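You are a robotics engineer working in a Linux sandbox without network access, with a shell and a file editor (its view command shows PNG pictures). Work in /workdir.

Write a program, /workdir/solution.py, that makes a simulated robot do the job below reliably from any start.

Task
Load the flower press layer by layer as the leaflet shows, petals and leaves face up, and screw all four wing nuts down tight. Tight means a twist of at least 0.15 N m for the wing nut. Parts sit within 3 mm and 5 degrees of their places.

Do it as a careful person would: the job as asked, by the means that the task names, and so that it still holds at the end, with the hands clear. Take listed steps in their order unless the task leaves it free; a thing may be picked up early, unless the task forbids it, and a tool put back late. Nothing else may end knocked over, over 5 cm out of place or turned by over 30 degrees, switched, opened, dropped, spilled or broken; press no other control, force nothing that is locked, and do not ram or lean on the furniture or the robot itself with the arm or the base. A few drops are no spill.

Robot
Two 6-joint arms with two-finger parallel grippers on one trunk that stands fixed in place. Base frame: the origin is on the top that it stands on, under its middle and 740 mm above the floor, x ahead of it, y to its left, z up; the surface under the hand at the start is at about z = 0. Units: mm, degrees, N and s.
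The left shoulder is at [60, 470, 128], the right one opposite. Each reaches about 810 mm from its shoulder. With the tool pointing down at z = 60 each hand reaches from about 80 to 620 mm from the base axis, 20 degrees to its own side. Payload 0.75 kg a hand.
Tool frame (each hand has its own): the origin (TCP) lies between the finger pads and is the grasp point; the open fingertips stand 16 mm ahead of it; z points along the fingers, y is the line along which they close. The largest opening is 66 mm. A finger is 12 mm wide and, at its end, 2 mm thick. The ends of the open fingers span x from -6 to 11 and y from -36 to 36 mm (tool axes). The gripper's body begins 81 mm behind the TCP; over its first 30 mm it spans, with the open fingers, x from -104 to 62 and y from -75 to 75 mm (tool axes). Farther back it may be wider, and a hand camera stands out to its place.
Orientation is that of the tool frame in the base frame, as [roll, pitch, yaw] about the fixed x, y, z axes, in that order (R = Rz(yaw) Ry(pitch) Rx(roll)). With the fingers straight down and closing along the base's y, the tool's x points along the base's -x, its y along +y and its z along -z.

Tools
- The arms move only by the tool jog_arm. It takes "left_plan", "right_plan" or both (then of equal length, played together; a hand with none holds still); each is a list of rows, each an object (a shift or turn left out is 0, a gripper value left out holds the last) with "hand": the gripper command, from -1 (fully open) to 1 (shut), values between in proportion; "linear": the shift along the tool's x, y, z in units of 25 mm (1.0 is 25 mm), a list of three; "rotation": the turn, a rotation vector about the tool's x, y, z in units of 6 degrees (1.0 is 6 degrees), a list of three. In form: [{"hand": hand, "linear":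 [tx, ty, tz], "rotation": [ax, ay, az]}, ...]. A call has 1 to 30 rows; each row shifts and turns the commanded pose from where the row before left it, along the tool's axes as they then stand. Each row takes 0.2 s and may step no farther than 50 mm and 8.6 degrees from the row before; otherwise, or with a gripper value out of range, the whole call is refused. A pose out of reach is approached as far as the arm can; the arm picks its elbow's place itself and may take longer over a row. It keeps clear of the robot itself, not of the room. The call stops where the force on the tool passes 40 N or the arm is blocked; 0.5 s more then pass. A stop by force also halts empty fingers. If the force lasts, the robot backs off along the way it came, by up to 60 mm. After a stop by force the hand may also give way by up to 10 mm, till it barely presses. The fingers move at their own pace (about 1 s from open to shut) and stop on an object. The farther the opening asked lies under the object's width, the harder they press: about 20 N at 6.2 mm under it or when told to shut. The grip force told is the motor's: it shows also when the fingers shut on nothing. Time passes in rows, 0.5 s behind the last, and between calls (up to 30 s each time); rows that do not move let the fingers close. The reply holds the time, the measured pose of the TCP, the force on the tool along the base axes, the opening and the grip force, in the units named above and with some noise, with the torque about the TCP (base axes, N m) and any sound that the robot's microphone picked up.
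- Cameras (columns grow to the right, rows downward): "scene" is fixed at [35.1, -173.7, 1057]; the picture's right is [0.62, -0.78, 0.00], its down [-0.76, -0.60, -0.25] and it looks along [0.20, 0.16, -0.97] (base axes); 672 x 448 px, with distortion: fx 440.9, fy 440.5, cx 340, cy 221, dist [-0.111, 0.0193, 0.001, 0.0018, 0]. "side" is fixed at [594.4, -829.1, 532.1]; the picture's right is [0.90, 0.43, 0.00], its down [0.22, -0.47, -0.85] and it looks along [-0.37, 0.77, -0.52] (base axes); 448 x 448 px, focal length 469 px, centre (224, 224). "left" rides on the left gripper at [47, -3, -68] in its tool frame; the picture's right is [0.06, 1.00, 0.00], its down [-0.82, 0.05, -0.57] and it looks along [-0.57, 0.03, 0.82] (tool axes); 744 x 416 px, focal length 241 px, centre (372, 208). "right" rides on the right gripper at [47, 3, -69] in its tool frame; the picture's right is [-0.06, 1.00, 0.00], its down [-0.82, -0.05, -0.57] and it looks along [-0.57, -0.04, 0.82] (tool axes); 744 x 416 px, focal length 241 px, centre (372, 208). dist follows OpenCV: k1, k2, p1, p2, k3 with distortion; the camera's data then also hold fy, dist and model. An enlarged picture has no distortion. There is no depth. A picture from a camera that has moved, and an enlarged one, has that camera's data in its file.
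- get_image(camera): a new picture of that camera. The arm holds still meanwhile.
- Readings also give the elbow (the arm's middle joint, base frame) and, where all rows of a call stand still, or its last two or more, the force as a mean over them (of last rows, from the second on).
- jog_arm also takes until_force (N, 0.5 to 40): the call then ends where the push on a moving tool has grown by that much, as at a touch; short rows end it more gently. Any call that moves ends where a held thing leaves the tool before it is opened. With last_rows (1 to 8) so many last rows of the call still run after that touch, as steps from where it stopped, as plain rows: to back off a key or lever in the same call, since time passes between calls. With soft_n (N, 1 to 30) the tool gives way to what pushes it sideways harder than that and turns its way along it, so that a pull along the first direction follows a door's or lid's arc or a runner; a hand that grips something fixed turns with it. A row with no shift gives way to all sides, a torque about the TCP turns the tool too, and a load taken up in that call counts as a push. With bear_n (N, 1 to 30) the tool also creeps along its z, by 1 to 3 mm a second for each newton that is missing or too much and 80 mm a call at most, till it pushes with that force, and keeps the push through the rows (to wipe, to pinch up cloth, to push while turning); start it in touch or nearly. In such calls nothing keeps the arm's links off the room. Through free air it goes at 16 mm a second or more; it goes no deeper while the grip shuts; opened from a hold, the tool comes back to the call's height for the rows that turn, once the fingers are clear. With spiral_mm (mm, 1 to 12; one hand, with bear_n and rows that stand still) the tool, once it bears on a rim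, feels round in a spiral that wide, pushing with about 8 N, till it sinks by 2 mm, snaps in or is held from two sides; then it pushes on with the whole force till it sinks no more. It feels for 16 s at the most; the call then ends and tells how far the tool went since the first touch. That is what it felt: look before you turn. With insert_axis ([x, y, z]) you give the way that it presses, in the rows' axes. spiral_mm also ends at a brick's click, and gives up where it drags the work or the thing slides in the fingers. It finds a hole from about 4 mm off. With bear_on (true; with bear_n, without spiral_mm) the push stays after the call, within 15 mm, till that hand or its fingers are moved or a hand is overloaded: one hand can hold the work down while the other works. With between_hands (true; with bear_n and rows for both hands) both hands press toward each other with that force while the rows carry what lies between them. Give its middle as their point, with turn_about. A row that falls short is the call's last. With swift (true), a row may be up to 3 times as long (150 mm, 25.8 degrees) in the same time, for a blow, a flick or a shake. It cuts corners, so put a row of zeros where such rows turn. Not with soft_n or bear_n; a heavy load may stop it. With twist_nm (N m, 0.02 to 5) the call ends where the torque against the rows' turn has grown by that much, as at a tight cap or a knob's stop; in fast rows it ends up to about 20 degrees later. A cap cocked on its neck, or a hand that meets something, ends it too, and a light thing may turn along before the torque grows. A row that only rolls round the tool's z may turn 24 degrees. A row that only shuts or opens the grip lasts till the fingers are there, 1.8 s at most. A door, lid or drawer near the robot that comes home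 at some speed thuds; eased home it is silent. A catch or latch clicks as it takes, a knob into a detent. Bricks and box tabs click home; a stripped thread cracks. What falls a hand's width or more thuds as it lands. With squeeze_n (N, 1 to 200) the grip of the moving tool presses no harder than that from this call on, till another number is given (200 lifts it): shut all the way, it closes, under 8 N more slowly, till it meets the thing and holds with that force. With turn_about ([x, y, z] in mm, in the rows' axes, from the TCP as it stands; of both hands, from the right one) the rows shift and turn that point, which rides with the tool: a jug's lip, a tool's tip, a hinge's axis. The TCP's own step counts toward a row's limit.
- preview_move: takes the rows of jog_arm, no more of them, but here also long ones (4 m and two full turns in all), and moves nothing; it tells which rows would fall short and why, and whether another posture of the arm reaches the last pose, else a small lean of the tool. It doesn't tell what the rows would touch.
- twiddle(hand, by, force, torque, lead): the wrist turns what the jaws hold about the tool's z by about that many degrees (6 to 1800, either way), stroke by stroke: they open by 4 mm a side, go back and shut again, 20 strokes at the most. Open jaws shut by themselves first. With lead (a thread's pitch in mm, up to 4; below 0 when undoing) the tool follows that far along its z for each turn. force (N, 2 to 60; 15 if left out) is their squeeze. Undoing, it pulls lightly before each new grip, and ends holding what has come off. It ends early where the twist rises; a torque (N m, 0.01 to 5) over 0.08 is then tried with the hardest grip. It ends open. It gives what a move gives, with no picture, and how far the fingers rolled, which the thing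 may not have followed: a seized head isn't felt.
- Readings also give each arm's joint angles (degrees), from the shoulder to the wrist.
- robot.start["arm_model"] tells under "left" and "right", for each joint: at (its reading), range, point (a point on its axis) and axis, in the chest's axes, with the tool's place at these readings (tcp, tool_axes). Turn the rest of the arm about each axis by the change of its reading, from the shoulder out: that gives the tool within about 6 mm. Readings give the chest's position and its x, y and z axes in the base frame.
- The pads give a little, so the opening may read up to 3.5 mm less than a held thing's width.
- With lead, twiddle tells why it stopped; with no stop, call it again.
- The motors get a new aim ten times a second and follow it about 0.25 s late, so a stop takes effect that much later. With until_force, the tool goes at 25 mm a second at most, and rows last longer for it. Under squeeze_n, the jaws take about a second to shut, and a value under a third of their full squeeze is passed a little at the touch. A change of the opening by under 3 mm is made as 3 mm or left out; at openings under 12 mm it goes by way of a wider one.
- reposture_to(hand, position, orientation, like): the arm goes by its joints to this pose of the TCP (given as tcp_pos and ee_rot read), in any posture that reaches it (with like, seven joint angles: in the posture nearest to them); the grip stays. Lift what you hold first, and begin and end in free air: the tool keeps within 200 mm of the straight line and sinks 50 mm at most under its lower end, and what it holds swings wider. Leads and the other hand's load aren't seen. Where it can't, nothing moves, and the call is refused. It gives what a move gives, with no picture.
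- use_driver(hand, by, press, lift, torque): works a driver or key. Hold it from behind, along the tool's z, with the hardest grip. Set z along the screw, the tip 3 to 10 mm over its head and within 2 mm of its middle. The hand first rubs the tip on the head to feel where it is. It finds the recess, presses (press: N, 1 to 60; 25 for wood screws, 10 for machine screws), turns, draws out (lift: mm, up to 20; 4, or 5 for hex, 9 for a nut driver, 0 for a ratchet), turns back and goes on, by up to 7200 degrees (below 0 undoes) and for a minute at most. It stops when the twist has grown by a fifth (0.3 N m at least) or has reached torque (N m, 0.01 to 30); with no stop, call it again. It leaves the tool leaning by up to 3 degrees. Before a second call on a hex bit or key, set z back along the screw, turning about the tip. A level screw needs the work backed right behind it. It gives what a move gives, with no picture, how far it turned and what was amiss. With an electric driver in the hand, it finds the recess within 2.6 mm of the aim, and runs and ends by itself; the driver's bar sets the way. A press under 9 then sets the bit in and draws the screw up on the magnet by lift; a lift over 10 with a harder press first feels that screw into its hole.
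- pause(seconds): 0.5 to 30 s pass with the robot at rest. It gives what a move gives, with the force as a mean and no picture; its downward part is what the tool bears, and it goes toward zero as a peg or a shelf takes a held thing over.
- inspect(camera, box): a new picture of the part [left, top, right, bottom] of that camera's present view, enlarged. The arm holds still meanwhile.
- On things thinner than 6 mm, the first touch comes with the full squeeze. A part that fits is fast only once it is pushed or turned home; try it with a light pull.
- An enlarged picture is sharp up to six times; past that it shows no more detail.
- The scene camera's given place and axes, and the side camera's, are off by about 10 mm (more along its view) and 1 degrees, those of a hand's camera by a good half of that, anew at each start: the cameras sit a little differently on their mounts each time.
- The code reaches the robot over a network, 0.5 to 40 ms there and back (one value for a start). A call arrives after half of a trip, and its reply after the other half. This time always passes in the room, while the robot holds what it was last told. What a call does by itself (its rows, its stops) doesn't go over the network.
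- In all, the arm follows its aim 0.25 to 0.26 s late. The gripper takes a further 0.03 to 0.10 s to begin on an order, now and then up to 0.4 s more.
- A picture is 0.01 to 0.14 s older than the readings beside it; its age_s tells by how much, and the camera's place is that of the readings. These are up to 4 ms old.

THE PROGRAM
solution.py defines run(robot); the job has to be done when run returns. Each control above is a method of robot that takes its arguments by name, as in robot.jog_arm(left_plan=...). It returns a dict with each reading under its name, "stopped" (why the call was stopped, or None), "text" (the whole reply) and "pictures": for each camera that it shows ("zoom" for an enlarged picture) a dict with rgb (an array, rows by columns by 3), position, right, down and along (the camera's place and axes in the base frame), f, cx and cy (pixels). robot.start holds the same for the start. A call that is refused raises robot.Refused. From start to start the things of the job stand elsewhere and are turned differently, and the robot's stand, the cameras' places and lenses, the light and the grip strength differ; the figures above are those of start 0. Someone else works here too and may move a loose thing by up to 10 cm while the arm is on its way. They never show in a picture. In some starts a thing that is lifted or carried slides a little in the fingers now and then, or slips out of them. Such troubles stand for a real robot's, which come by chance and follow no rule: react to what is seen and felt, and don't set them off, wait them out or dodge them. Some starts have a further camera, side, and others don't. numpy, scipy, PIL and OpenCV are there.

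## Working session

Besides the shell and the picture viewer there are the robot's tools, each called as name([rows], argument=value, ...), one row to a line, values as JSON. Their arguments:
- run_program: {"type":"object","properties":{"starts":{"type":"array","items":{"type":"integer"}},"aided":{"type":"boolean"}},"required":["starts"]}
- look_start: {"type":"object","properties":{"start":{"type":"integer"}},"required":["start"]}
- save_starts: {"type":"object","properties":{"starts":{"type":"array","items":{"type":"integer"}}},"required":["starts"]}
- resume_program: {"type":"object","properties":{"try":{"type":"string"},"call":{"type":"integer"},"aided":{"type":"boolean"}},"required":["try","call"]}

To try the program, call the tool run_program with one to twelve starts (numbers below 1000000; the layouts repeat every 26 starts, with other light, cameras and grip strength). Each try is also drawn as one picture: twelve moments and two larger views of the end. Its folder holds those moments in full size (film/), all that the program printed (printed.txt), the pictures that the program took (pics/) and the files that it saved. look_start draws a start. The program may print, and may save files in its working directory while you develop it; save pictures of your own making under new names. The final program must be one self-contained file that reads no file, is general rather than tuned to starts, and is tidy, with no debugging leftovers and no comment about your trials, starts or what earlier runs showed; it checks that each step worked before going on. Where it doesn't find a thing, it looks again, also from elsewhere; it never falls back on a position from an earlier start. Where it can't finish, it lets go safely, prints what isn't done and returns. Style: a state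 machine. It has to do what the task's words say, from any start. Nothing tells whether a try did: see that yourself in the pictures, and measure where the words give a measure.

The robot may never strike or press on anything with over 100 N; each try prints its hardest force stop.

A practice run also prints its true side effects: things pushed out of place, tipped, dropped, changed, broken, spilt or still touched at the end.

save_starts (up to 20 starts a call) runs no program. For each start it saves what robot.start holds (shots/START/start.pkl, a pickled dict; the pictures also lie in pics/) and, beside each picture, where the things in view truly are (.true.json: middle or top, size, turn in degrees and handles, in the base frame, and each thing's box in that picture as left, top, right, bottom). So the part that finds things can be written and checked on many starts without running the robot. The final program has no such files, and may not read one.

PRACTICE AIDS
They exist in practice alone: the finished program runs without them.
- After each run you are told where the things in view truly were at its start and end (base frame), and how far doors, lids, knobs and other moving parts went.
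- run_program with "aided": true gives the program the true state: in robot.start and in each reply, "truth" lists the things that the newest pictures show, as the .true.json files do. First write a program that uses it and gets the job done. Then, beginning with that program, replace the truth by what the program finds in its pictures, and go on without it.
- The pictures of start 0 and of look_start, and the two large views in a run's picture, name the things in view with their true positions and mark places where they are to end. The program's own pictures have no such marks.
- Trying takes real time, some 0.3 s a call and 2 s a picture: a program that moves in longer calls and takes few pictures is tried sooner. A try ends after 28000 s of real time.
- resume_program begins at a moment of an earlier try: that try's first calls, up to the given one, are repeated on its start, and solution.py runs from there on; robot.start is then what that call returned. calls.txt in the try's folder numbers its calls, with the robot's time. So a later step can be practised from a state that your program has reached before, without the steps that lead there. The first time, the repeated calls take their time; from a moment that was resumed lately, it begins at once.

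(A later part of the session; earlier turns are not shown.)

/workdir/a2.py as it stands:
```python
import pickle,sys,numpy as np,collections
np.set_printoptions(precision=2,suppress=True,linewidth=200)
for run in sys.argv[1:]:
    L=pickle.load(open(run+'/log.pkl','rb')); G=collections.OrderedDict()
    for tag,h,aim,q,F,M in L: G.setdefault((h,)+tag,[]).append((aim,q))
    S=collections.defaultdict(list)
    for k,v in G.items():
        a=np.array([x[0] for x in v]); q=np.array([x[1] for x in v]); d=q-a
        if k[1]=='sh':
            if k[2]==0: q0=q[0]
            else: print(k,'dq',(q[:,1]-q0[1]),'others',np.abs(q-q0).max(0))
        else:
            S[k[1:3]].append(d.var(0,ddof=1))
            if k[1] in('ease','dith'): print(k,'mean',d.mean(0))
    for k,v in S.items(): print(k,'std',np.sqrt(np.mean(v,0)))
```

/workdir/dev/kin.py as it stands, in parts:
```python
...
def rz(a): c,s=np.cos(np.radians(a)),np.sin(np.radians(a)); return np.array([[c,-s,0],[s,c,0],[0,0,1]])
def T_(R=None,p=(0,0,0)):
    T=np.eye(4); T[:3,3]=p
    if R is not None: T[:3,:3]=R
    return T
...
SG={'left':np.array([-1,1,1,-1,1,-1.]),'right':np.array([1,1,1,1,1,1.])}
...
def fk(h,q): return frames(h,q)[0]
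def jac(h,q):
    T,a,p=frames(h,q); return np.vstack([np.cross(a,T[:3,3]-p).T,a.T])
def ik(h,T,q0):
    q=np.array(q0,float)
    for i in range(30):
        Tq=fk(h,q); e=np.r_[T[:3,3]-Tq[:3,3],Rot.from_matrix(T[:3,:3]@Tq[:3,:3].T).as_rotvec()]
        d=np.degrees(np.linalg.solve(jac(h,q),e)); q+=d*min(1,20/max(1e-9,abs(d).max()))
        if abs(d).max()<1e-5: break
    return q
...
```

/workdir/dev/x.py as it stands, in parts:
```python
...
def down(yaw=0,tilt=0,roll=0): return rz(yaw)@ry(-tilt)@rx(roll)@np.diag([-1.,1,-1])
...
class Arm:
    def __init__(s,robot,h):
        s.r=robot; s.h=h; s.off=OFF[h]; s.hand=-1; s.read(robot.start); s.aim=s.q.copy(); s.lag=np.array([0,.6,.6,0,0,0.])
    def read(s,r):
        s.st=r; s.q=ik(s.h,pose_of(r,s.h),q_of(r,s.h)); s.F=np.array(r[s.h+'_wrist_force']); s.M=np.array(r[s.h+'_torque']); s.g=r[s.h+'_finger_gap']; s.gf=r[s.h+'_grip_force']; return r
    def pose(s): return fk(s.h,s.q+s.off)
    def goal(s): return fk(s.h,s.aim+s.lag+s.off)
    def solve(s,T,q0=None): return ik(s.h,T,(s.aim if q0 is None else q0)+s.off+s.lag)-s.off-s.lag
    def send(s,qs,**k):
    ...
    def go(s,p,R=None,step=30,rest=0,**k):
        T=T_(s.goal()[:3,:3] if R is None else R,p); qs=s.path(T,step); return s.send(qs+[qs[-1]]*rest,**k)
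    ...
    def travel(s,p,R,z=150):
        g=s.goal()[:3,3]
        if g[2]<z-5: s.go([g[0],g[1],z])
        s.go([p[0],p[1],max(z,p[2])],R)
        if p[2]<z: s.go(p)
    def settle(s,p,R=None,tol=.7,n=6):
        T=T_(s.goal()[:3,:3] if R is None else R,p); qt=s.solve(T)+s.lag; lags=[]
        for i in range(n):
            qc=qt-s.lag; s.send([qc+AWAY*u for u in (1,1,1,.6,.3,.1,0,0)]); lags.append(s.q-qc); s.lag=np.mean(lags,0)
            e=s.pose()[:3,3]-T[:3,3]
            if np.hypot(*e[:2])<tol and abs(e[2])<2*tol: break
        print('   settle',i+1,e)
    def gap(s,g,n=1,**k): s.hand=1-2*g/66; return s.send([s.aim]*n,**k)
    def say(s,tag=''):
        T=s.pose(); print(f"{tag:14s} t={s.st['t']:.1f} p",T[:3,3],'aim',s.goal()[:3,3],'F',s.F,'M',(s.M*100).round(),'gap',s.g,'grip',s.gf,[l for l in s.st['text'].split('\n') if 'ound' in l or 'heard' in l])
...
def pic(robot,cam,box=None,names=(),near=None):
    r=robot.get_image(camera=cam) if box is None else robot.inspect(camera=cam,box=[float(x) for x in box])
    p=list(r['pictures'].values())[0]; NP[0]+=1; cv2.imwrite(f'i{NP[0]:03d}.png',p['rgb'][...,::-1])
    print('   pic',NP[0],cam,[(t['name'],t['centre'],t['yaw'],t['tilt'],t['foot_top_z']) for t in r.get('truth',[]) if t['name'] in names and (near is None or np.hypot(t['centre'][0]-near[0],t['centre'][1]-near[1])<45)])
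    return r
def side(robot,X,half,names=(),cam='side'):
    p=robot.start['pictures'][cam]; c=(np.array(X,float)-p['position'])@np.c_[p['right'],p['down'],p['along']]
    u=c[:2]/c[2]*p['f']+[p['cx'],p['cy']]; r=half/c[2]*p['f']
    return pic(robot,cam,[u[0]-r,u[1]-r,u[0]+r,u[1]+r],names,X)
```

run_program(starts=[0], aided=true)

```text
start 0: the program ran to its end; ended at 445 s after 213 calls; force stops 0; side effects: none; picture: runs/012_start0/film.png
truly, at the start (base frame, mm): press base middle [299.0, -99.0, 37.0], turned -4.0 degrees; press card middle [181.0, 56.0, 18.0], turned 9.0 degrees; blotter middle [338.0, 177.0, 17.0], turned 9.0 degrees; press card middle [165.0, 144.0, 18.0], turned 11.0 degrees; blotter middle [305.0, 354.0, 17.0], turned 12.0 degrees; press card middle [148.0, 233.0, 18.0], turned 12.0 degrees; blotter middle [354.0, 88.0, 17.0], turned 12.0 degrees; press card middle [132.0, 321.0, 18.0], turned 9.0 degrees; press pad middle [321.0, 265.0, 19.0], turned 11.0 degrees; top board middle [465.0, -259.0, 19.0], turned -82.0 degrees; collar middle [464.0, -47.0, 5.0], turned -123.0 degrees; collar middle [186.0, -185.0, 5.0], turned -80.0 degrees; collar middle [292.0, -318.0, 5.0], turned -16.0 degrees; collar middle [274.0, -276.0, 5.0], turned -7.0 degrees; wing nut middle [129.0, -61.0, 7.0], turned 88.0 degrees; wing nut middle [191.0, -244.0, 7.0], turned -99.0 degrees
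truly, at the end (base frame, mm): press base middle [299.0, -99.0, 37.0], turned -4.0 degrees; press card middle [181.0, 56.0, 18.0], turned 9.0 degrees; blotter middle [338.0, 177.0, 17.0], turned 9.0 degrees; press card middle [165.0, 144.0, 18.0], turned 11.0 degrees; blotter middle [305.0, 354.0, 17.0], turned 12.0 degrees; press card middle [148.0, 233.0, 18.0], turned 12.0 degrees; blotter middle [354.0, 88.0, 17.0], turned 12.0 degrees; press card middle [132.0, 321.0, 18.0], turned 9.0 degrees; press pad middle [321.0, 265.0, 19.0], turned 11.0 degrees; top board middle [465.0, -259.0, 19.0], turned -82.0 degrees; collar middle [464.0, -47.0, 5.0], turned -123.0 degrees; collar middle [186.0, -185.0, 5.0], turned -80.0 degrees; collar middle [292.0, -318.0, 5.0], turned -16.0 degrees; collar middle [274.0, -276.0, 5.0], turned -7.0 degrees; wing nut middle [129.0, -61.0, 7.0], turned 88.0 degrees; wing nut middle [191.0, -244.0, 7.0], turned -99.0 degrees
```

```bash
cd /workdir; python a2.py runs/012_start0
```

```text
('right', 'ease', 1, (250, -60)) mean [ 0.29 -0.29 -0.22 -0.22 -0.09  0.28]
('right', 'ease', -1, (250, -60)) mean [-0.07  1.26  0.36 -0.49  0.06  0.1 ]
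('right', 'dith', 1, (250, -60)) mean [ 0.17  0.34 -0.07 -0.31  0.2  -0.04]
('right', 'dith', -1, (250, -60)) mean [ 0.06  0.64 -0.43 -0.29  0.24  0.11]
('right', 'sh', 1, (250, -60)) dq [0.51 0.99 1.61 2.15 2.37] others [0.08 2.37 0.14 0.06 0.29 0.42]
('right', 'ease', 1, (230, -300)) mean [-0.02 -0.87  0.24  0.21 -0.2  -0.05]
('right', 'ease', -1, (230, -300)) mean [-0.05  0.35  0.61 -0.3  -0.22  0.06]
('right', 'dith', 1, (230, -300)) mean [-0.11 -0.25  0.4   0.08 -0.12 -0.16]
('right', 'dith', -1, (230, -300)) mean [-0.31  0.09  0.29  0.19 -0.14 -0.15]
('right', 'sh', 1, (230, -300)) dq [0.8  1.07 1.53 2.43 2.68] others [0.51 2.68 0.34 0.15 0.48 0.68]
('right', 'ease', 1, (420, -100)) mean [ 0.08 -0.32 -0.02  0.21  0.14  0.06]
('right', 'ease', -1, (420, -100)) mean [-0.19  1.61  0.37 -0.24  0.11 -0.16]
('right', 'dith', 1, (420, -100)) mean [-0.25  0.37  0.31  0.04 -0.09 -0.18]
('right', 'dith', -1, (420, -100)) mean [-0.12  0.55  0.08  0.06  0.03 -0.06]
('right', 'sh', 1, (420, -100)) dq [0.94 1.54 1.67 2.23 2.42] others [0.05 2.42 0.38 0.05 0.4  0.11]
('right', 'ease', 1, (330, -430)) mean [-0.47 -0.59  0.36  0.69 -0.31 -0.45]
('right', 'ease', -1, (330, -430)) mean [-0.68  0.69  0.76  0.39 -0.26 -0.73]
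('right', 'dith', 1, (330, -430)) mean [-0.64  0.07  0.41  0.65 -0.12 -0.7 ]
('right', 'dith', -1, (330, -430)) mean [-0.27  0.11  0.31  0.46 -0.23 -0.24]
('right', 'sh', 1, (330, -430)) dq [0.73 1.   1.71 2.51 2.64] others [0.15 2.64 0.07 0.44 0.16 0.16]
('left', 'ease', 1, (230, 20)) mean [ 0.17 -0.49 -0.23 -0.12  0.08  0.34]
('left', 'ease', -1, (230, 20)) mean [ 0.06  0.89  0.22 -0.49  0.07  0.04]
('left', 'dith', 1, (230, 20)) mean [ 0.2   0.22  0.04 -0.34  0.07 -0.03]
('left', 'dith', -1, (230, 20)) mean [ 0.16  0.55 -0.22 -0.24  0.09  0.28]
('left', 'sh', 1, (230, 20)) dq [0.53 1.18 1.36 2.32 2.56] others [0.17 2.56 0.51 0.16 0.37 0.15]
('left', 'ease', 1, (350, 200)) mean [-0.08 -0.81 -0.03  0.4  -0.03  0.04]
('left', 'ease', -1, (350, 200)) mean [-0.33  0.51  0.82 -0.02 -0.32 -0.39]
('left', 'dith', 1, (350, 200)) mean [-0.18 -0.23  0.41  0.17 -0.18 -0.21]
('left', 'dith', -1, (350, 200)) mean [-0.08 -0.06  0.4   0.23 -0.26  0.05]
('left', 'sh', 1, (350, 200)) dq [0.26 1.03 1.57 2.   2.38] others [0.17 2.38 0.32 0.09 0.22 0.2 ]
('left', 'ease', 1, (200, 250)) mean [ 0.16 -0.89  0.2   0.04 -0.55  0.24]
('left', 'ease', -1, (200, 250)) mean [ 0.07 -0.06  0.99 -0.33 -0.55 -0.01]
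('left', 'dith', 1, (200, 250)) mean [-0.15 -0.54  0.8  -0.11 -0.36 -0.11]
('left', 'dith', -1, (200, 250)) mean [ 0.12 -0.38  0.38 -0.17 -0.3   0.28]
('left', 'sh', 1, (200, 250)) dq [0.34 1.02 1.38 1.88 2.65] others [0.19 2.65 0.09 0.47 0.05 0.31]
('ease', 1) std [0.09 0.19 0.2  0.08 0.12 0.16]
('ease', -1) std [0.17 0.16 0.26 0.09 0.19 0.23]
('snap', 1) std [0.12 0.35 0.62 0.11 0.42 0.12]
('snap', -1) std [0.17 0.22 0.33 0.07 0.24 0.25]
('dith', 1) std [0.13 0.18 0.28 0.13 0.24 0.22]
('dith', -1) std [0.12 0.28 0.35 0.1  0.24 0.17]
('wrist', 1) std [0.09 0.04 0.08 0.11 0.16 0.14]
```

```bash
cd /workdir; cat > dev/e3.py <<'E'
def run(robot):
    np.set_printoptions(precision=1,suppress=True,linewidth=250)
    R=Arm(robot,'right'); L=Arm(robot,'left'); rng=np.random.default_rng(1); log=[]
    L.go([300,380,280],down(-20))
    UP=np.array([.6,1,1,.65,.35,.15,.04,0,0]); DI={'none':0*UP,'dith':np.array([.8,.8,-.5,-.5,.3,-.1,0,0,0]),'early':np.array([.8,.8,0,0,0,0,0,0,0])}
    for A,pts in ((R,[(250,-60),(230,-300),(420,-100)]),(L,[(230,20),(350,200),(240,-50)])):
      for p in pts:
       for mode in DI:
        A.go([*(p+rng.uniform(-30,30,2)),170],down(rng.uniform(-30,30))); T=A.goal(); T[2,3]=150
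        q=A.solve(T); Tr=fk(A.h,q+A.lag)
        r=A.read(robot.reposture_to(hand=A.h,position=[float(x) for x in fk(A.h,q)[:3,3]],orientation=[float(x) for x in Rot.from_matrix(fk(A.h,q)[:3,:3]).as_euler('xyz',degrees=True)])); A.aim=q
        Rr=rz(q[0]*SG[A.h][0]); d=np.zeros(3); E=[]; Lg=[]
        at=lambda d: ik(A.h,T_(Tr[:3,:3],Tr[:3,3]+d),q)
        for i in range(6):
            A.send([at(d+[0,0,22*u])+w*np.array([1,0,0,1.5,0,0]) for u,w in zip(UP,DI[mode])]); e=fk(A.h,A.q)[:3,3]-Tr[:3,3]; E.append(e@Rr); Lg.append(A.q-A.aim); d=d-e*(1,.7,.5,.4,.4,0)[i]
        for k in (8,16,24):
            A.send([at(d-[0,0,k-8+8*u]) for u in (.4,.75,.93,1,1)]); E.append((fk(A.h,A.q)[:3,3]-Tr[:3,3]+[0,0,k])@Rr)
        log.append((mode,np.array(E),q,np.array(Lg)))
        print(A.h,p,mode,'rad',np.array(E)[:,0],'tan',np.array(E)[:,1],'z',np.array(E)[:,2],'lag',np.mean(Lg,0))
      A.go([300,380 if A is L else -380,280],down(0))
    for m in DI:
        E=np.array([l[1] for l in log if l[0]==m]); print(m,'rms',np.sqrt((E**2).mean(0)).T)
    pickle.dump(log,open('log.pkl','wb'))
E
cat dev/kin.py dev/x.py dev/e3.py > solution.py
```

```text
(no output)
```

run_program(starts=[0], aided=true)

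```text
start 0: the program ran to its end; ended at 403 s after 201 calls; force stops 0; side effects: none; picture: runs/013_start0/film.png
truly, at the start (base frame, mm): press base middle [299.0, -99.0, 37.0], turned -4.0 degrees; press card middle [181.0, 56.0, 18.0], turned 9.0 degrees; blotter middle [338.0, 177.0, 17.0], turned 9.0 degrees; press card middle [165.0, 144.0, 18.0], turned 11.0 degrees; blotter middle [305.0, 354.0, 17.0], turned 12.0 degrees; press card middle [148.0, 233.0, 18.0], turned 12.0 degrees; blotter middle [354.0, 88.0, 17.0], turned 12.0 degrees; press card middle [132.0, 321.0, 18.0], turned 9.0 degrees; press pad middle [321.0, 265.0, 19.0], turned 11.0 degrees; top board middle [465.0, -259.0, 19.0], turned -82.0 degrees; collar middle [464.0, -47.0, 5.0], turned -123.0 degrees; collar middle [186.0, -185.0, 5.0], turned -80.0 degrees; collar middle [292.0, -318.0, 5.0], turned -16.0 degrees; collar middle [274.0, -276.0, 5.0], turned -7.0 degrees; wing nut middle [129.0, -61.0, 7.0], turned 88.0 degrees; wing nut middle [191.0, -244.0, 7.0], turned -99.0 degrees
truly, at the end (base frame, mm): press base middle [299.0, -99.0, 37.0], turned -4.0 degrees; press card middle [181.0, 56.0, 18.0], turned 9.0 degrees; blotter middle [338.0, 177.0, 17.0], turned 9.0 degrees; press card middle [165.0, 144.0, 18.0], turned 11.0 degrees; blotter middle [305.0, 354.0, 17.0], turned 12.0 degrees; press card middle [148.0, 233.0, 18.0], turned 12.0 degrees; blotter middle [354.0, 88.0, 17.0], turned 12.0 degrees; press card middle [132.0, 321.0, 18.0], turned 9.0 degrees; press pad middle [321.0, 265.0, 19.0], turned 11.0 degrees; top board middle [465.0, -259.0, 19.0], turned -82.0 degrees; collar middle [464.0, -47.0, 5.0], turned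 -123.0 degrees; collar middle [186.0, -185.0, 5.0], turned -80.0 degrees; collar middle [292.0, -318.0, 5.0], turned -16.0 degrees; collar middle [274.0, -276.0, 5.0], turned -7.0 degrees; wing nut middle [129.0, -61.0, 7.0], turned 88.0 degrees; wing nut middle [191.0, -244.0, 7.0], turned -99.0 degrees
[ 0.1 -0.   0.5  0.  -0.6  0.7 -0.2 -0.4 -1.2] tan [ 1.9 -0.9 -0.5 -0.8  0.2 -0.9 -1.1 -1.1 -1.2] z [-21.7  -0.6   1.4  -0.2  -0.5   1.4  -0.4  -0.8  -0.6] lag [ 0.   2.5 -0.5  0.2  0.6 -0.2]
left (230, 20) none rad [-0.2 -0.9  0.2  0.  -0.  -0.9 -0.6 -0.4 -0. ] tan [-0.1 -0.   0.2 -0.1  0.5  0.7  0.5  0.4  0.5] z [-4.4 -2.8  1.   0.2 -0.7 -2.  -1.   0.6  1. ] lag [ 0.   0.6  0.2 -0.1  0.1 -0.1]
left (230, 20) dith rad [-0.1  0.5 -0.1 -0.3 -0.7 -0.7 -0.8 -0.8 -2. ] tan [ 0.2 -1.7  1.1  0.4 -0.3 -0.4 -0.2  0.3  0.2] z [-6.9  3.4 -4.  -1.4 -1.3 -2.1 -3.5 -1.7 -3.9] lag [ 0.   0.9 -0.   0.   0.2  0. ]
left (230, 20) early rad [ 0.1 -0.3 -0.7  0.3 -0.1 -0.3 -0.5  0.1  0.6] tan [-0.8  0.8 -1.1 -1.  -0.1  0.8  1.   0.9  0.5] z [-6.2 -1.2 -1.8  1.3  1.   0.4  0.5  3.2  4.6] lag [ 0.1  0.8 -0.   0.1  0.2  0.1]
left (350, 200) none rad [-0.3 -0.4  0.2  0.2  0.2  0.1  0.   1.  -0. ] tan [-0.6  1.1  0.8  0.3 -0.5 -0.6 -0.8 -0.5 -0.3] z [-0.9 -2.4  0.7  0.7  0.4 -0.1  0.3  0.4 -0.4] lag [-0.   0.3 -0.  -0.1  0.2  0. ]
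left (350, 200) dith rad [-0.6  0.1  0.5 -0.8  0.3  0.7 -0.1 -0.1 -0.8] tan [-0.1 -0.   0.1 -0.5 -0.4 -0.1  0.2  0.1 -0. ] z [-1.4 -0.   0.3 -1.  -0.  -0.  -0.1 -0.2 -0.5] lag [ 0.1  0.3 -0.1 -0.   0.3  0.2]
left (350, 200) early rad [-1.8  2.2  0.5 -0.8  0.4  0.2 -0.1  0.4  0.5] tan [-0.6 -0.8  0.9 -0.6 -0.4 -0.1  0.4  0.6  0.5] z [-2.2  0.5 -3.1 -2.3 -0.7 -0.3  2.2  2.1  3.1] lag [0.1 0.6 0.  0.1 0.1 0.1]
left (240, -50) none rad [-1.   1.3  0.6 -0.2  0.5  0.1 -0.2 -0.1 -0.7] tan [ 0.8 -2.2 -0.1 -0.1 -0.1 -0.  -0.1 -0.3 -0.3] z [-18.1  -3.2  -1.3   1.1  -0.5  -0.4  -0.9  -0.8   1.9] lag [ 0.1  2.2 -0.   0.   0.3  0.1]
left (240, -50) dith rad [-0.1  1.  -1.   0.3 -0.1  1.1  0.4  0.1 -1. ] tan [ 0.4 -0.4 -0.8 -0.7  0.3  0.4  0.3 -0.1  0. ] z [-13.    2.4  -5.5  -2.7  -1.3  -1.9  -3.6  -3.2  -3.3] lag [ 0.   1.8 -0.1 -0.   0.3  0.1]
left (240, -50) early rad [-1.  -9.5 -7.3 -7.1 -6.6 -6.4 -3.1 -0.4 -1. ] tan [ 0.1  0.7 -0.4  1.1 -0.9  1.1  0.9  0.9  0.4] z [-22.1   8.6  -8.8   4.8   2.8   2.5   2.    5.4  -9.4] lag [ -0.1 -12.8  28.3  -0.3 -14.   -1.2]
none rms [[1.  0.8 0.7 0.6 0.6 0.4 0.7 0.6 0.4]
 [0.9 1.1 0.5 0.5 0.7 0.5 0.5 0.5 0.4]
 [7.9 2.4 1.5 0.8 2.  1.4 1.6 1.1 2. ]]
dith rms [[0.5 0.5 0.5 0.4 0.4 0.7 0.6 0.4 1. ]
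 [0.7 1.1 0.8 1.1 0.4 0.9 0.9 0.9 0.8]
 [6.6 2.3 3.2 1.5 1.  1.4 2.5 2.  2.9]]
early rms [[ 0.9  4.   3.   2.9  2.8  2.6  1.3  0.4  0.7]
 [ 0.9  0.8  0.7  1.   0.5  1.1  1.   1.   0.8]
 [13.1  3.7  3.9  2.3  1.4  1.5  1.3  2.8  4.6]]
```

```bash
cd /workdir; cat runs/013_start0/printed.txt; head -20 runs/013_start0/calls.txt
```

```text
right (250, -60) none rad [-0.7  0.7  1.1  0.4 -0.6 -0.5  0.1 -0.  -0.1] tan [-1.4 -0.6  0.4  0.5  0.5  0.6  0.6  0.5  0.6] z [-2.8 -2.1  0.2 -1.2 -2.6 -1.7  0.6  2.2  2.6] lag [-0.1  0.7 -0.1 -0.   0.2  0. ]
right (250, -60) dith rad [ 0.4 -0.3 -0.3 -0.   0.3  0.7  0.9 -0.5  0.2] tan [-0.9  2.1 -1.  -1.7 -0.7 -0.6 -0.5 -0.6 -0.5] z [-4.6 -3.8  0.6 -1.8  1.5  1.7  3.4  3.3  5. ] lag [-0.   1.  -0.3 -0.1  0.4 -0. ]
right (250, -60) early rad [-0.5 -0.   0.4  0.5  1.  -0.6 -0.8 -0.5  0.3] tan [-0.1 -0.5  0.9  1.2 -0.3  2.1  1.4  1.4  1.1] z [-5.7 -0.2  0.6  0.5  0.4 -2.2  0.5  1.8  2.5] lag [ 0.   0.8 -0.1  0.1  0.3 -0.1]
right (230, -300) none rad [-0.9  0.8 -0.1 -1.1  1.2  0.2 -0.6 -0.9 -0.6] tan [ 0.5  0.4  0.1 -0.7 -1.5 -0.  -0.4 -0.3 -0.4] z [-0.8  0.2 -0.7  0.2  0.   1.3 -0.1 -0.6  0.9] lag [ 0.1  0.2 -0.  -0.1  0.2  0. ]
right (230, -300) dith rad [-0.3  0.5 -0.3 -0.3  0.  -0.1  0.8  0.3 -0.3] tan [-0.6  0.7 -0.9  0.9 -0.3 -0.9 -0.8 -0.9 -0.7] z [-0.6  0.7 -0.3  0.3  0.5 -0.   0.2 -0.1  0.1] lag [-0.1  0.1 -0.1 -0.1  0.2  0. ]
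right (230, -300) early rad [ 0.2 -1.8  0.3  0.1  0.7  0.2 -0.1 -0.6  0.3] tan [ 0.1  0.9 -0.4  1.1  0.4 -0.5 -0.6 -0.7 -0.6] z [ 1.6 -2.3  0.6 -0.2 -1.1  1.   0.8  0.4 -0. ] lag [ 0.  -0.  -0.   0.2  0.2  0.1]
right (420, -100) none rad [-1.7 -0.3  1.2  1.  -0.2 -0.2 -1.6 -0.5  0. ] tan [-1.1 -0.4  0.7  0.7  0.6  0.4  0.4  0.6  0.3] z [-4.6 -2.7  3.   0.4 -4.  -1.7 -3.5  1.1  3.5] lag [-0.1  0.5  0.4 -0.  -0.   0. ]
right (420, -100) dith rad [-0.9  0.2 -0.3  0.5  0.7  0.2  0.   0.  -0.5] tan [-1.3  0.1  0.7 -1.6  0.1  1.8  2.1  1.8  1.7] z [-4.3 -0.4 -3.8  0.8  0.7 -0.5 -1.1 -0.5  0.4] lag [-0.1  0.7  0.   0.   0.2 -0.2]
right (420, -100) early rad [ 0.1 -0.   0.5  0.  -0.6  0.7 -0.2 -0.4 -1.2] tan [ 1.9 -0.9 -0.5 -0.8  0.2 -0.9 -1.1 -1.1 -1.2] z [-21.7  -0.6   1.4  -0.2  -0.5   1.4  -0.4  -0.8  -0.6] lag [ 0.   2.5 -0.5  0.2  0.6 -0.2]
left (230, 20) none rad [-0.2 -0.9  0.2  0.  -0.  -0.9 -0.6 -0.4 -0. ] tan [-0.1 -0.   0.2 -0.1  0.5  0.7  0.5  0.4  0.5] z [-4.4 -2.8  1.   0.2 -0.7 -2.  -1.   0.6  1. ] lag [ 0.   0.6  0.2 -0.1  0.1 -0.1]
left (230, 20) dith rad [-0.1  0.5 -0.1 -0.3 -0.7 -0.7 -0.8 -0.8 -2. ] tan [ 0.2 -1.7  1.1  0.4 -0.3 -0.4 -0.2  0.3  0.2] z [-6.9  3.4 -4.  -1.4 -1.3 -2.1 -3.5 -1.7 -3.9] lag [ 0.   0.9 -0.   0.   0.2  0. ]
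left (230, 20) early rad [ 0.1 -0.3 -0.7  0.3 -0.1 -0.3 -0.5  0.1  0.6] tan [-0.8  0.8 -1.1 -1.  -0.1  0.8  1.   0.9  0.5] z [-6.2 -1.2 -1.8  1.3  1.   0.4  0.5  3.2  4.6] lag [ 0.1  0.8 -0.   0.1  0.2  0.1]
left (350, 200) none rad [-0.3 -0.4  0.2  0.2  0.2  0.1  0.   1.  -0. ] tan [-0.6  1.1  0.8  0.3 -0.5 -0.6 -0.8 -0.5 -0.3] z [-0.9 -2.4  0.7  0.7  0.4 -0.1  0.3  0.4 -0.4] lag [-0.   0.3 -0.  -0.1  0.2  0. ]
left (350, 200) dith rad [-0.6  0.1  0.5 -0.8  0.3  0.7 -0.1 -0.1 -0.8] tan [-0.1 -0.   0.1 -0.5 -0.4 -0.1  0.2  0.1 -0. ] z [-1.4 -0.   0.3 -1.  -0.  -0.  -0.1 -0.2 -0.5] lag [ 0.1  0.3 -0.1 -0.   0.3  0.2]
left (350, 200) early rad [-1.8  2.2  0.5 -0.8  0.4  0.2 -0.1  0.4  0.5] tan [-0.6 -0.8  0.9 -0.6 -0.4 -0.1  0.4  0.6  0.5] z [-2.2  0.5 -3.1 -2.3 -0.7 -0.3  2.2  2.1  3.1] lag [0.1 0.6 0.  0.1 0.1 0.1]
left (240, -50) none rad [-1.   1.3  0.6 -0.2  0.5  0.1 -0.2 -0.1 -0.7] tan [ 0.8 -2.2 -0.1 -0.1 -0.1 -0.  -0.1 -0.3 -0.3] z [-18.1  -3.2  -1.3   1.1  -0.5  -0.4  -0.9  -0.8   1.9] lag [ 0.1  2.2 -0.   0.   0.3  0.1]
left (240, -50) dith rad [-0.1  1.  -1.   0.3 -0.1  1.1  0.4  0.1 -1. ] tan [ 0.4 -0.4 -0.8 -0.7  0.3  0.4  0.3 -0.1  0. ] z [-13.    2.4  -5.5  -2.7  -1.3  -1.9  -3.6  -3.2  -3.3] lag [ 0.   1.8 -0.1 -0.   0.3  0.1]
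left (240, -50) early rad [-1.  -9.5 -7.3 -7.1 -6.6 -6.4 -3.1 -0.4 -1. ] tan [ 0.1  0.7 -0.4  1.1 -0.9  1.1  0.9  0.9  0.4] z [-22.1   8.6  -8.8   4.8   2.8   2.5   2.    5.4  -9.4] lag [ -0.1 -12.8  28.3  -0.3 -14.   -1.2]
none rms [[1.  0.8 0.7 0.6 0.6 0.4 0.7 0.6 0.4]
 [0.9 1.1 0.5 0.5 0.7 0.5 0.5 0.5 0.4]
 [7.9 2.4 1.5 0.8 2.  1.4 1.6 1.1 2. ]]
dith rms [[0.5 0.5 0.5 0.4 0.4 0.7 0.6 0.4 1. ]
 [0.7 1.1 0.8 1.1 0.4 0.9 0.9 0.9 0.8]
 [6.6 2.3 3.2 1.5 1.  1.4 2.5 2.  2.9]]
early rms [[ 0.9  4.   3.   2.9  2.8  2.6  1.3  0.4  0.7]
 [ 0.9  0.8  0.7  1.   0.5  1.1  1.   1.   0.8]
 [13.1  3.7  3.9  2.3  1.4  1.5  1.3  2.8  4.6]]
1 3.6 s jog_arm
2 6.3 s jog_arm
3 7.1 s reposture_to
4 9.4 s jog_arm
5 11.8 s jog_arm
6 14.1 s jog_arm
7 16.4 s jog_arm
8 18.8 s jog_arm
9 21.1 s jog_arm
10 22.6 s jog_arm
11 24.1 s jog_arm
12 25.7 s jog_arm
13 27.6 s jog_arm
14 28.4 s reposture_to
15 30.7 s jog_arm
16 33.0 s jog_arm
17 35.4 s jog_arm
18 37.7 s jog_arm
19 40.0 s jog_arm
20 42.3 s jog_arm
```

```bash
cd /workdir; python - <<'E'
s=open('dev/x.py').read()
a=s.index("    def settle"); b=s.index("    def gap")
s=s[:a]+'''    def sync(s):
        T=fk(s.h,s.aim); s.read(s.r.reposture_to(hand=s.h,position=[float(x) for x in T[:3,3]],orientation=[float(x) for x in Rot.from_matrix(T[:3,:3]).as_euler('xyz',degrees=True)]))
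    def settle(s,p,R=None,tol=.7,n=6,up=30,ztol=2):
        T=T_(s.goal()[:3,:3] if R is None else R,p); qt=s.solve(T)+s.lag
        rise=np.degrees(np.linalg.lstsq(jac(s.h,qt+s.off),np.r_[-T[:3,2]*up,0,0,0],rcond=None)[0])
        for i in range(n):
            qc=qt-s.lag; s.send([qc+rise*u for u in (.6,1,1,.65,.35,.15,.04,0,0)]); s.lag=s.lag+(s.q-qc-s.lag)*(.8 if i==0 else .5)
            e=s.pose()[:3,3]-T[:3,3]
            if np.hypot(*e[:2])<tol and abs(e[2])<ztol: break
        s.lag=s.q-s.aim
        print('   settle',i+1,e,'lag',s.lag)
    def to(s,p,R,z=150,up=30):
        p=np.array(p,float); s.travel(p-R[:,2]*up,R,z); s.sync(); s.settle(p,R,up=up)
    def dz(s,z,**k): s.by([0,0,z-s.pose()[2,3]],**k)
'''+s[b:]
s=s.replace("s.lag=np.array([0,.6,.6,0,0,0.])","s.lag=np.array([0,.5,0,0,.2,0.])")
open('dev/x.py','w').write(s)
E
cat > dev/e4.py <<'E'
def find(r,name,near):
    c=[t for t in r['truth'] if t['name']==name]; t=min(c,key=lambda t:np.hypot(t['centre'][0]-near[0],t['centre'][1]-near[1])); return np.array(t['centre'],float),t['yaw']
def run(robot):
    L=Arm(robot,'left'); R=Arm(robot,'right')
    L.go([300,380,250],down(-20))
    print('=== touch'); R.to([330,-200,30],down(30)); R.by([0,0,-25],step=3,until_force=4); R.say('touch'); R.send([R.aim]*3); R.say('rest'); R.by([0,0,40]); R.say('up')
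    print('=== drag')
    c=np.array([299,-99,0])+rz(-4)@[-62,0,0]
    R.to([c[0],c[1],96],down(-4)); R.dz(55,step=10,rest=1); R.say('down'); R.gap(0,1,squeeze_n=200); R.say('shut')
    c=np.array([270,-50,0])+rz(8)@[-62,0,0]
    R.go([c[0],c[1],57],down(8),step=6,rest=2); R.say('dragged'); pic(robot,'scene',None,('press base',)); R.gap(66,1); R.say('open'); R.by([0,0,100]); R.go([300,-330,220],down(0))
    B,by=find(pic(robot,'scene',None,('press base',)),'press base',(270,-50))
    N=('press card','blotter','press pad'); top=22
    for (x,y,yaw),th in zip([(181,56,9),(338,177,9),(165,144,11),(305,354,12),(148,233,12),(354,88,12),(132,321,9),(321,265,11)],[3,2,3,2,3,2,3,5]):
        print('=== sheet',x,y)
        L.to([x,y,42],down(yaw),130); L.dz(29,step=6,rest=1); L.say('down'); L.gap(0,1,squeeze_n=5); L.say('shut'); hz=L.pose()[2,3]-16
        L.by([0,0,100],step=20); L.to([B[0],B[1],73+hz+6],down(by),130,25); pic(robot,'left',None,N,B)
        L.dz(top+hz+2,step=8,rest=1); L.say('lowered'); L.gap(66,1); L.dz(135); top+=th; pic(robot,'left',None,N+('press base',),B)
    L.travel([300,380,250],down(-20))
    print('=== top')
    R.to([465,-259,62],down(-82+90),160); R.dz(33,step=8,rest=1); R.say('down'); R.gap(0,1,squeeze_n=200); R.say('shut'); hz=R.pose()[2,3]
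    R.by([0,0,110],step=15); R.to([B[0],B[1],73+hz+6],down(by+90),150,25); pic(robot,'right',None,('top board','press base'))
    R.dz(45+hz,step=6,rest=1,until_force=10); R.say('lowered'); R.gap(66,1); R.dz(170); pic(robot,'right',None,('top board','press base'))
    S=[B*[1,1,0]+rz(by)@[a,b,0] for a,b in ((62,28),(-62,28),(62,-28),(-62,-28))]
    for (x,y),s in zip([(464,-47),(186,-185),(292,-318),(274,-276)],S):
        print('=== collar',x,y)
        R.gap(40,1); R.to([x,y,33],down(45),150); R.dz(18,step=6,rest=1); R.say('down'); R.gap(0,1,squeeze_n=10); R.say('shut'); hz=R.pose()[2,3]
        R.by([0,0,110],step=20); R.to([s[0],s[1],73+hz+5],down(45),140,25); pic(robot,'right',None,('collar','press base'),s)
        R.dz(57+hz+1,step=6,rest=1); R.say('lowered'); R.gap(36,1); R.dz(150); pic(robot,'right',None,('collar',),s)
    R.go([280,-300,220],down(0)); side(robot,[B[0],B[1],50],100); pic(robot,'right',None,('wing nut',))
E
cat dev/kin.py dev/x.py dev/e4.py > solution.py
```

```text
(no output)
```

run_program(starts=[0], aided=true)

```text
start 0: the program crashed; ended at 77 s after 39 calls; force stops 0; side effects: none; picture: runs/014_start0/film.png
truly, at the start (base frame, mm): press base middle [299.0, -99.0, 37.0], turned -4.0 degrees; press card middle [181.0, 56.0, 18.0], turned 9.0 degrees; blotter middle [338.0, 177.0, 17.0], turned 9.0 degrees; press card middle [165.0, 144.0, 18.0], turned 11.0 degrees; blotter middle [305.0, 354.0, 17.0], turned 12.0 degrees; press card middle [148.0, 233.0, 18.0], turned 12.0 degrees; blotter middle [354.0, 88.0, 17.0], turned 12.0 degrees; press card middle [132.0, 321.0, 18.0], turned 9.0 degrees; press pad middle [321.0, 265.0, 19.0], turned 11.0 degrees; top board middle [465.0, -259.0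, 19.0], turned -82.0 degrees; collar middle [464.0, -47.0, 5.0], turned -123.0 degrees; collar middle [186.0, -185.0, 5.0], turned -80.0 degrees; collar middle [292.0, -318.0, 5.0], turned -16.0 degrees; collar middle [274.0, -276.0, 5.0], turned -7.0 degrees; wing nut middle [129.0, -61.0, 7.0], turned 88.0 degrees; wing nut middle [191.0, -244.0, 7.0], turned -99.0 degrees
truly, at the end (base frame, mm): press base middle [295.0, -77.0, 37.0], turned -25.0 degrees; press card middle [177.0, 60.0, 18.0], turned 9.0 degrees; blotter middle [336.0, 185.0, 17.0], turned 8.0 degrees; press card middle [162.0, 157.0, 18.0], turned 9.0 degrees; blotter middle [307.0, 363.0, 17.0], turned 11.0 degrees; press card middle [148.0, 246.0, 18.0], turned 11.0 degrees; blotter middle [350.0, 97.0, 17.0], turned 11.0 degrees; press card middle [134.0, 335.0, 18.0], turned 8.0 degrees; press pad middle [322.0, 274.0, 19.0], turned 9.0 degrees; top board middle [465.0, -259.0, 19.0], turned -82.0 degrees; collar middle [464.0, -47.0, 5.0], turned -123.0 degrees; collar middle [186.0, -185.0, 5.0], turned -80.0 degrees; collar middle [292.0, -318.0, 5.0], turned -16.0 degrees; collar middle [274.0, -276.0, 5.0], turned -7.0 degrees; wing nut middle [129.0, -61.0, 7.0], turned 88.0 degrees; wing nut middle [191.0, -244.0, 7.0], turned -99.0 degrees
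 17. -17.   0.] gap 66.0 grip 0.0 []
=== drag
   settle 3 [0.4 0.2 0.9] lag [-0.2  0.3 -0.2 -0.1  0.5 -0. ]
down           t=43.0 p [237.1 -93.8  53.2] aim [237.5 -94.5  55. ] F [0.7 0.2 3.4] M [-17.  13.  -5.] gap 66.0 grip 0.0 []
shut           t=44.5 p [237.2 -93.9  52.9] aim [237.5 -94.5  55. ] F [0.2 3.3 5.6] M [-29.   4.   0.] gap 61.2 grip 19.8 []
   STOP stopped in row 8 (right hand): the held thing left the tool; the commanded pose is now the measured one
dragged        t=46.9 p [218.6 -77.6  50.9] aim [218.6 -77.6  50.9] F [-1.5 -3.3  0.5] M [11. -3.  0.] gap 2.0 grip 19.7 []
   pic 1 scene [('press base', [295.0, -77.0, 37.0], -25.0, 0, [0.0, 73.0])]
open           t=48.4 p [218.6 -77.5  51. ] aim [218.6 -77.6  50.9] F [-1.  -3.3  0.9] M [ 3.  1. -6.] gap 65.8 grip 0.0 []
   pic 2 scene [('press base', [295.0, -77.0, 37.0], -25.0, 0, [0.0, 73.0])]
=== sheet 181 56
   settle 1 [-0.2  0.2  1.2] lag [-0.   0.3  0.1  0.1  0.2 -0.2]
down           t=64.8 p [180.8  56.   29.4] aim [180.8  56.2  29. ] F [ 1.1 -0.4  2.4] M [21. 14.  1.] gap 66.0 grip 0.2 []
shut           t=70.3 p [179.4  55.8  28.6] aim [180.8  56.2  29. ] F [-1.5  2.2  3.1] M [-29. -13.   3.] gap 38.8 grip 4.0 []
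Traceback (most recent call last):
  File "solution.py", line 120, in run
    L.by([0,0,100],step=20); L.to([B[0],B[1],73+hz+6],down(by),130,25); pic(robot,'left',None,N,B)
                             ~~~~^^^^^^^^^^^^^^^^^^^^^^^^^^^^^^^^^^^^^
  File "solution.py", line 89, in to
    p=np.array(p,float); s.travel(p-R[:,2]*up,R,z); s.sync(); s.settle(p,R,up=up)
                                                              ~~~~~~~~^^^^^^^^^^^
  File "solution.py", line 83, in settle
    qc=qt-s.lag; s.send([qc+rise*u for u in (.6,1,1,.65,.35,.15,.04,0,0)]); s.lag=s.lag+(s.q-qc-s.lag)*(.8 if i==0 else .5)
                 ~~~~~~^^^^^^^^^^^^^^^^^^^^^^^^^^^^^^^^^^^^^^^^^^^^^^^^^^^
  File "solution.py", line 59, in send
    r=s.read(s.r.jog_arm(**{s.h+'_plan':rows},**k))
             ~~~~~~~~~~~^^^^^^^^^^^^^^^^^^^^^^^^^^
Refused: row 1 steps farther than a row can; nothing moved
```

```bash
cd /workdir; cut -c1-230 runs/014_start0/printed.txt | sed "s/('press card', //g; s/ \[\]$//" | head -150; tail -2 runs/014_start0/calls.txt
```

```text
=== touch
   settle 6 [-0.2 -0.3 -0.3] lag [-0.2 -0.   0.4  0.1 -0.2 -0.3]
   STOP stopped in row 8 (right hand): the force on the tool changed by as much as was asked; the commanded pose now lies on the row's line, as far along as the tool got
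touch          t=24.8 p [ 329.4 -200.7   17.5] aim [ 329.4 -200.7   17.5] F [-2.1 -3.1 -0.3] M [ 14. -12.  -5.] gap 66.0 grip 0.0
rest           t=25.9 p [ 329.3 -200.7   17.5] aim [ 329.4 -200.7   17.5] F [ 0.7  0.6 -1. ] M [ 8. -4.  0.] gap 66.0 grip 0.1
up             t=27.6 p [ 325.5 -204.    49.2] aim [ 329.4 -200.7   57.5] F [ 1.5 -0.2 -6. ] M [ 17. -17.   0.] gap 66.0 grip 0.0
=== drag
   settle 3 [0.4 0.2 0.9] lag [-0.2  0.3 -0.2 -0.1  0.5 -0. ]
down           t=43.0 p [237.1 -93.8  53.2] aim [237.5 -94.5  55. ] F [0.7 0.2 3.4] M [-17.  13.  -5.] gap 66.0 grip 0.0
shut           t=44.5 p [237.2 -93.9  52.9] aim [237.5 -94.5  55. ] F [0.2 3.3 5.6] M [-29.   4.   0.] gap 61.2 grip 19.8
   STOP stopped in row 8 (right hand): the held thing left the tool; the commanded pose is now the measured one
dragged        t=46.9 p [218.6 -77.6  50.9] aim [218.6 -77.6  50.9] F [-1.5 -3.3  0.5] M [11. -3.  0.] gap 2.0 grip 19.7
   pic 1 scene [('press base', [295.0, -77.0, 37.0], -25.0, 0, [0.0, 73.0])]
open           t=48.4 p [218.6 -77.5  51. ] aim [218.6 -77.6  50.9] F [-1.  -3.3  0.9] M [ 3.  1. -6.] gap 65.8 grip 0.0
   pic 2 scene [('press base', [295.0, -77.0, 37.0], -25.0, 0, [0.0, 73.0])]
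=== sheet 181 56
   settle 1 [-0.2  0.2  1.2] lag [-0.   0.3  0.1  0.1  0.2 -0.2]
down           t=64.8 p [180.8  56.   29.4] aim [180.8  56.2  29. ] F [ 1.1 -0.4  2.4] M [21. 14.  1.] gap 66.0 grip 0.2
shut           t=70.3 p [179.4  55.8  28.6] aim [180.8  56.2  29. ] F [-1.5  2.2  3.1] M [-29. -13.   3.] gap 38.8 grip 4.0
Traceback (most recent call last):
  File "solution.py", line 120, in run
    L.by([0,0,100],step=20); L.to([B[0],B[1],73+hz+6],down(by),130,25); pic(robot,'left',None,N,B)
                             ~~~~^^^^^^^^^^^^^^^^^^^^^^^^^^^^^^^^^^^^^
  File "solution.py", line 89, in to
    p=np.array(p,float); s.travel(p-R[:,2]*up,R,z); s.sync(); s.settle(p,R,up=up)
                                                              ~~~~~~~~^^^^^^^^^^^
  File "solution.py", line 83, in settle
    qc=qt-s.lag; s.send([qc+rise*u for u in (.6,1,1,.65,.35,.15,.04,0,0)]); s.lag=s.lag+(s.q-qc-s.lag)*(.8 if i==0 else .5)
                 ~~~~~~^^^^^^^^^^^^^^^^^^^^^^^^^^^^^^^^^^^^^^^^^^^^^^^^^^^
  File "solution.py", line 59, in send
    r=s.read(s.r.jog_arm(**{s.h+'_plan':rows},**k))
             ~~~~~~~~~~~^^^^^^^^^^^^^^^^^^^^^^^^^^
Refused: row 1 steps farther than a row can; nothing moved
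37 76.0 s jog_arm
38 76.8 s reposture_to
```

View /workdir/runs/014_start0/film.png

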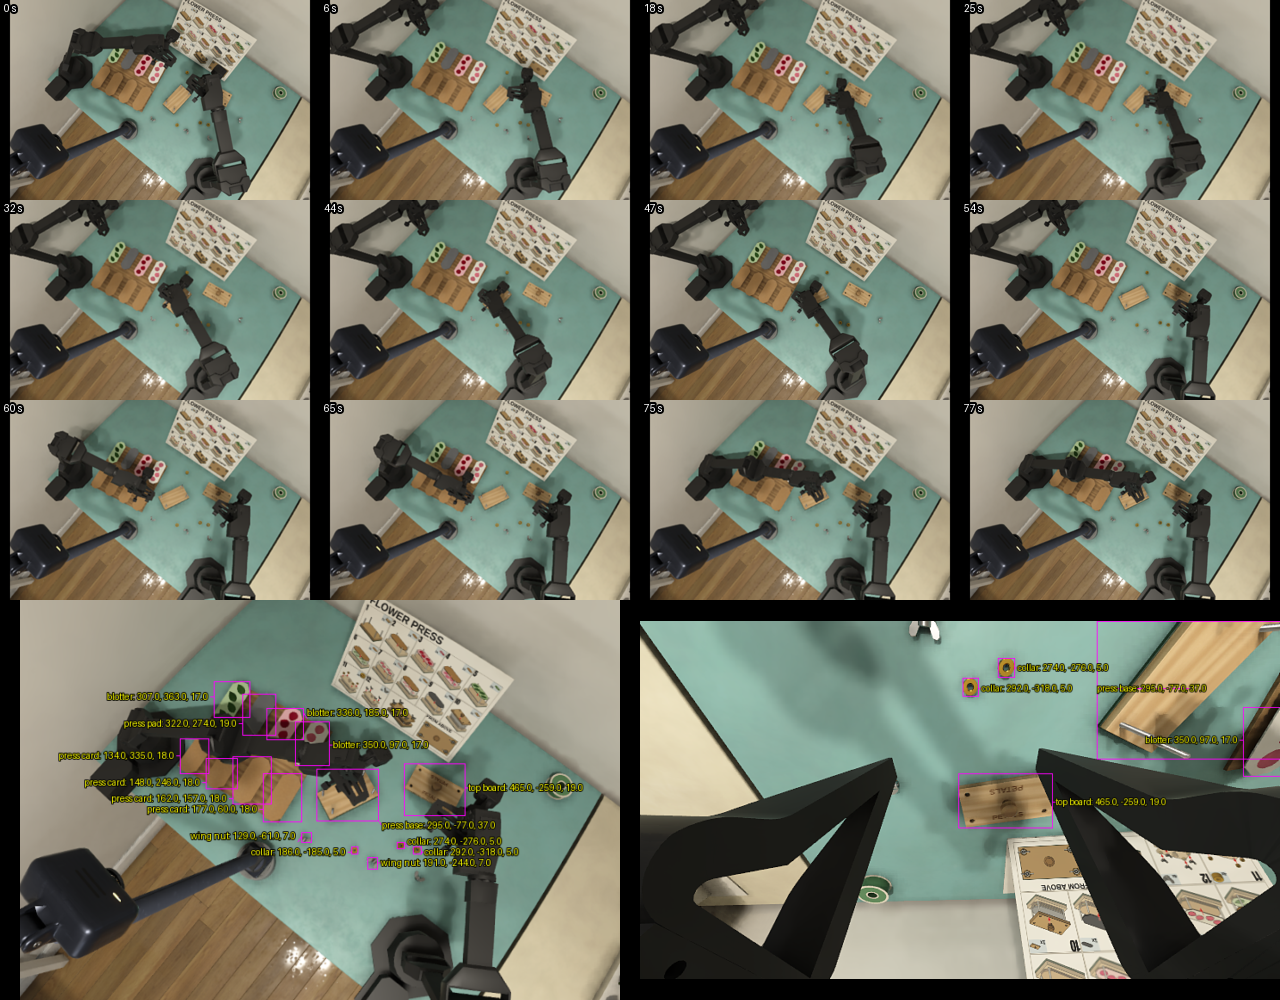

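```bash
cd /workdir; ls runs/014_start0/film; python - <<'E'
import cv2,glob,numpy as np
fs=sorted(glob.glob('runs/014_start0/film/*.png')); 
ims=[cv2.imread(f) for f in fs]; print(ims[0].shape)
k=ims[0].shape[1]/672
out=[cv2.resize(i[int(90*k):int(290*k),int(170*k):int(430*k)],(390,300),interpolation=cv2.INTER_CUBIC) for i in ims[:12]]
cv2.imwrite('v/a.png',np.vstack([np.hstack(out[j:j+3]) for j in (3,6,9)]))
E
```

```text
00_0s.png
01_6s.png
02_18s.png
03_25s.png
04_32s.png
05_44s.png
06_47s.png
07_54s.png
08_60s.png
09_65s.png
10_75s.png
11_77s.png
(400, 640, 3)
```

View /workdir/v/a.png

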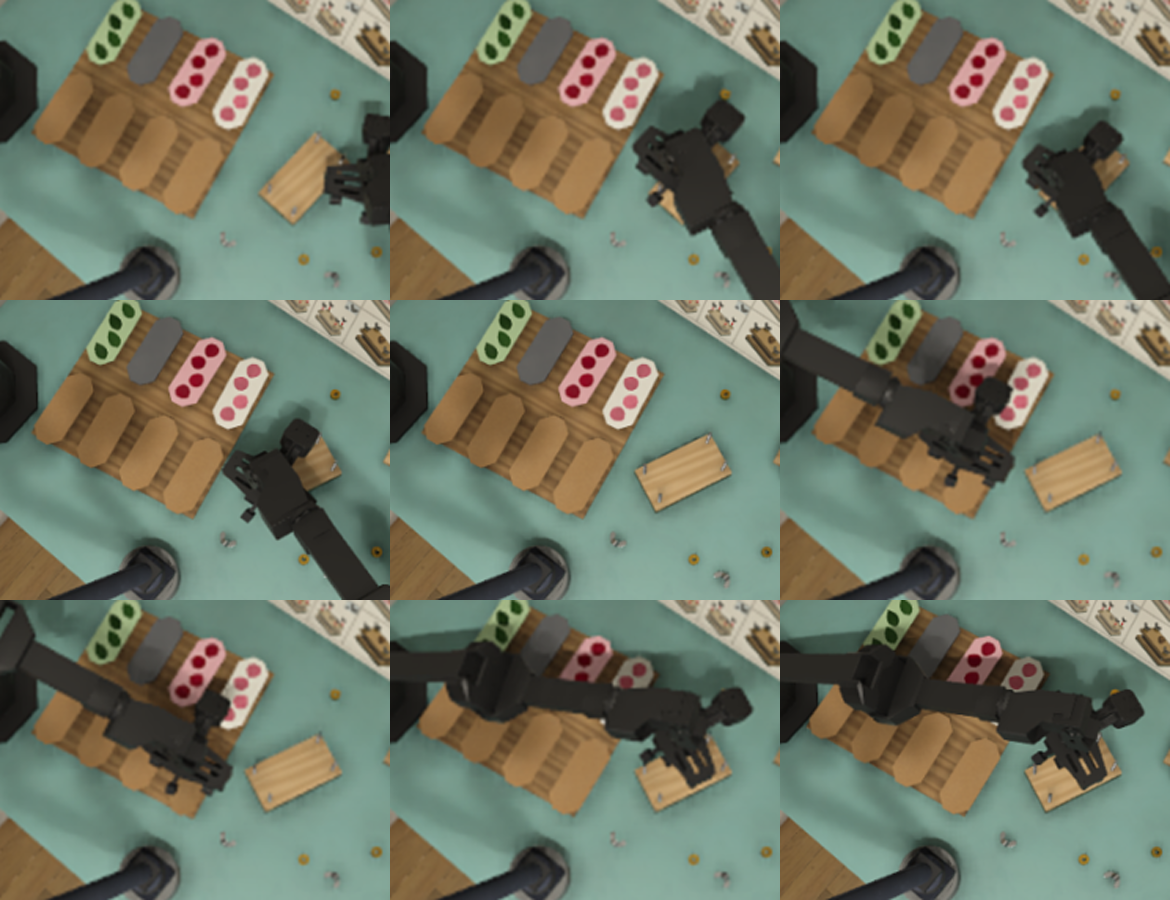

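```bash
cd /workdir; sed -n 28,40p runs/014_start0/calls.txt; cat > dev/e5.py <<'E'
def run(robot):
    L=Arm(robot,'left'); N=('press card',)
    def look():
        pic(robot,'left',[250,80,500,220],N,(181,56)); pic(robot,'side',[150,150,230,230],N,(181,56))
    L.say('start'); look()
    for g in (61,57,52,0):
        r=L.gap(g,1,squeeze_n=5); L.say('gap %d'%g); print(r['text'][-200:] if g==0 else ''); look()
E
cat dev/kin.py dev/x.py dev/e5.py > solution.py
```

```text
28 53.9 s get_image
29 57.8 s jog_arm
30 59.6 s jog_arm
31 60.3 s reposture_to
32 62.6 s jog_arm
33 64.8 s jog_arm
34 70.3 s jog_arm
35 72.7 s jog_arm
36 75.3 s jog_arm
37 76.0 s jog_arm
38 76.8 s reposture_to
```

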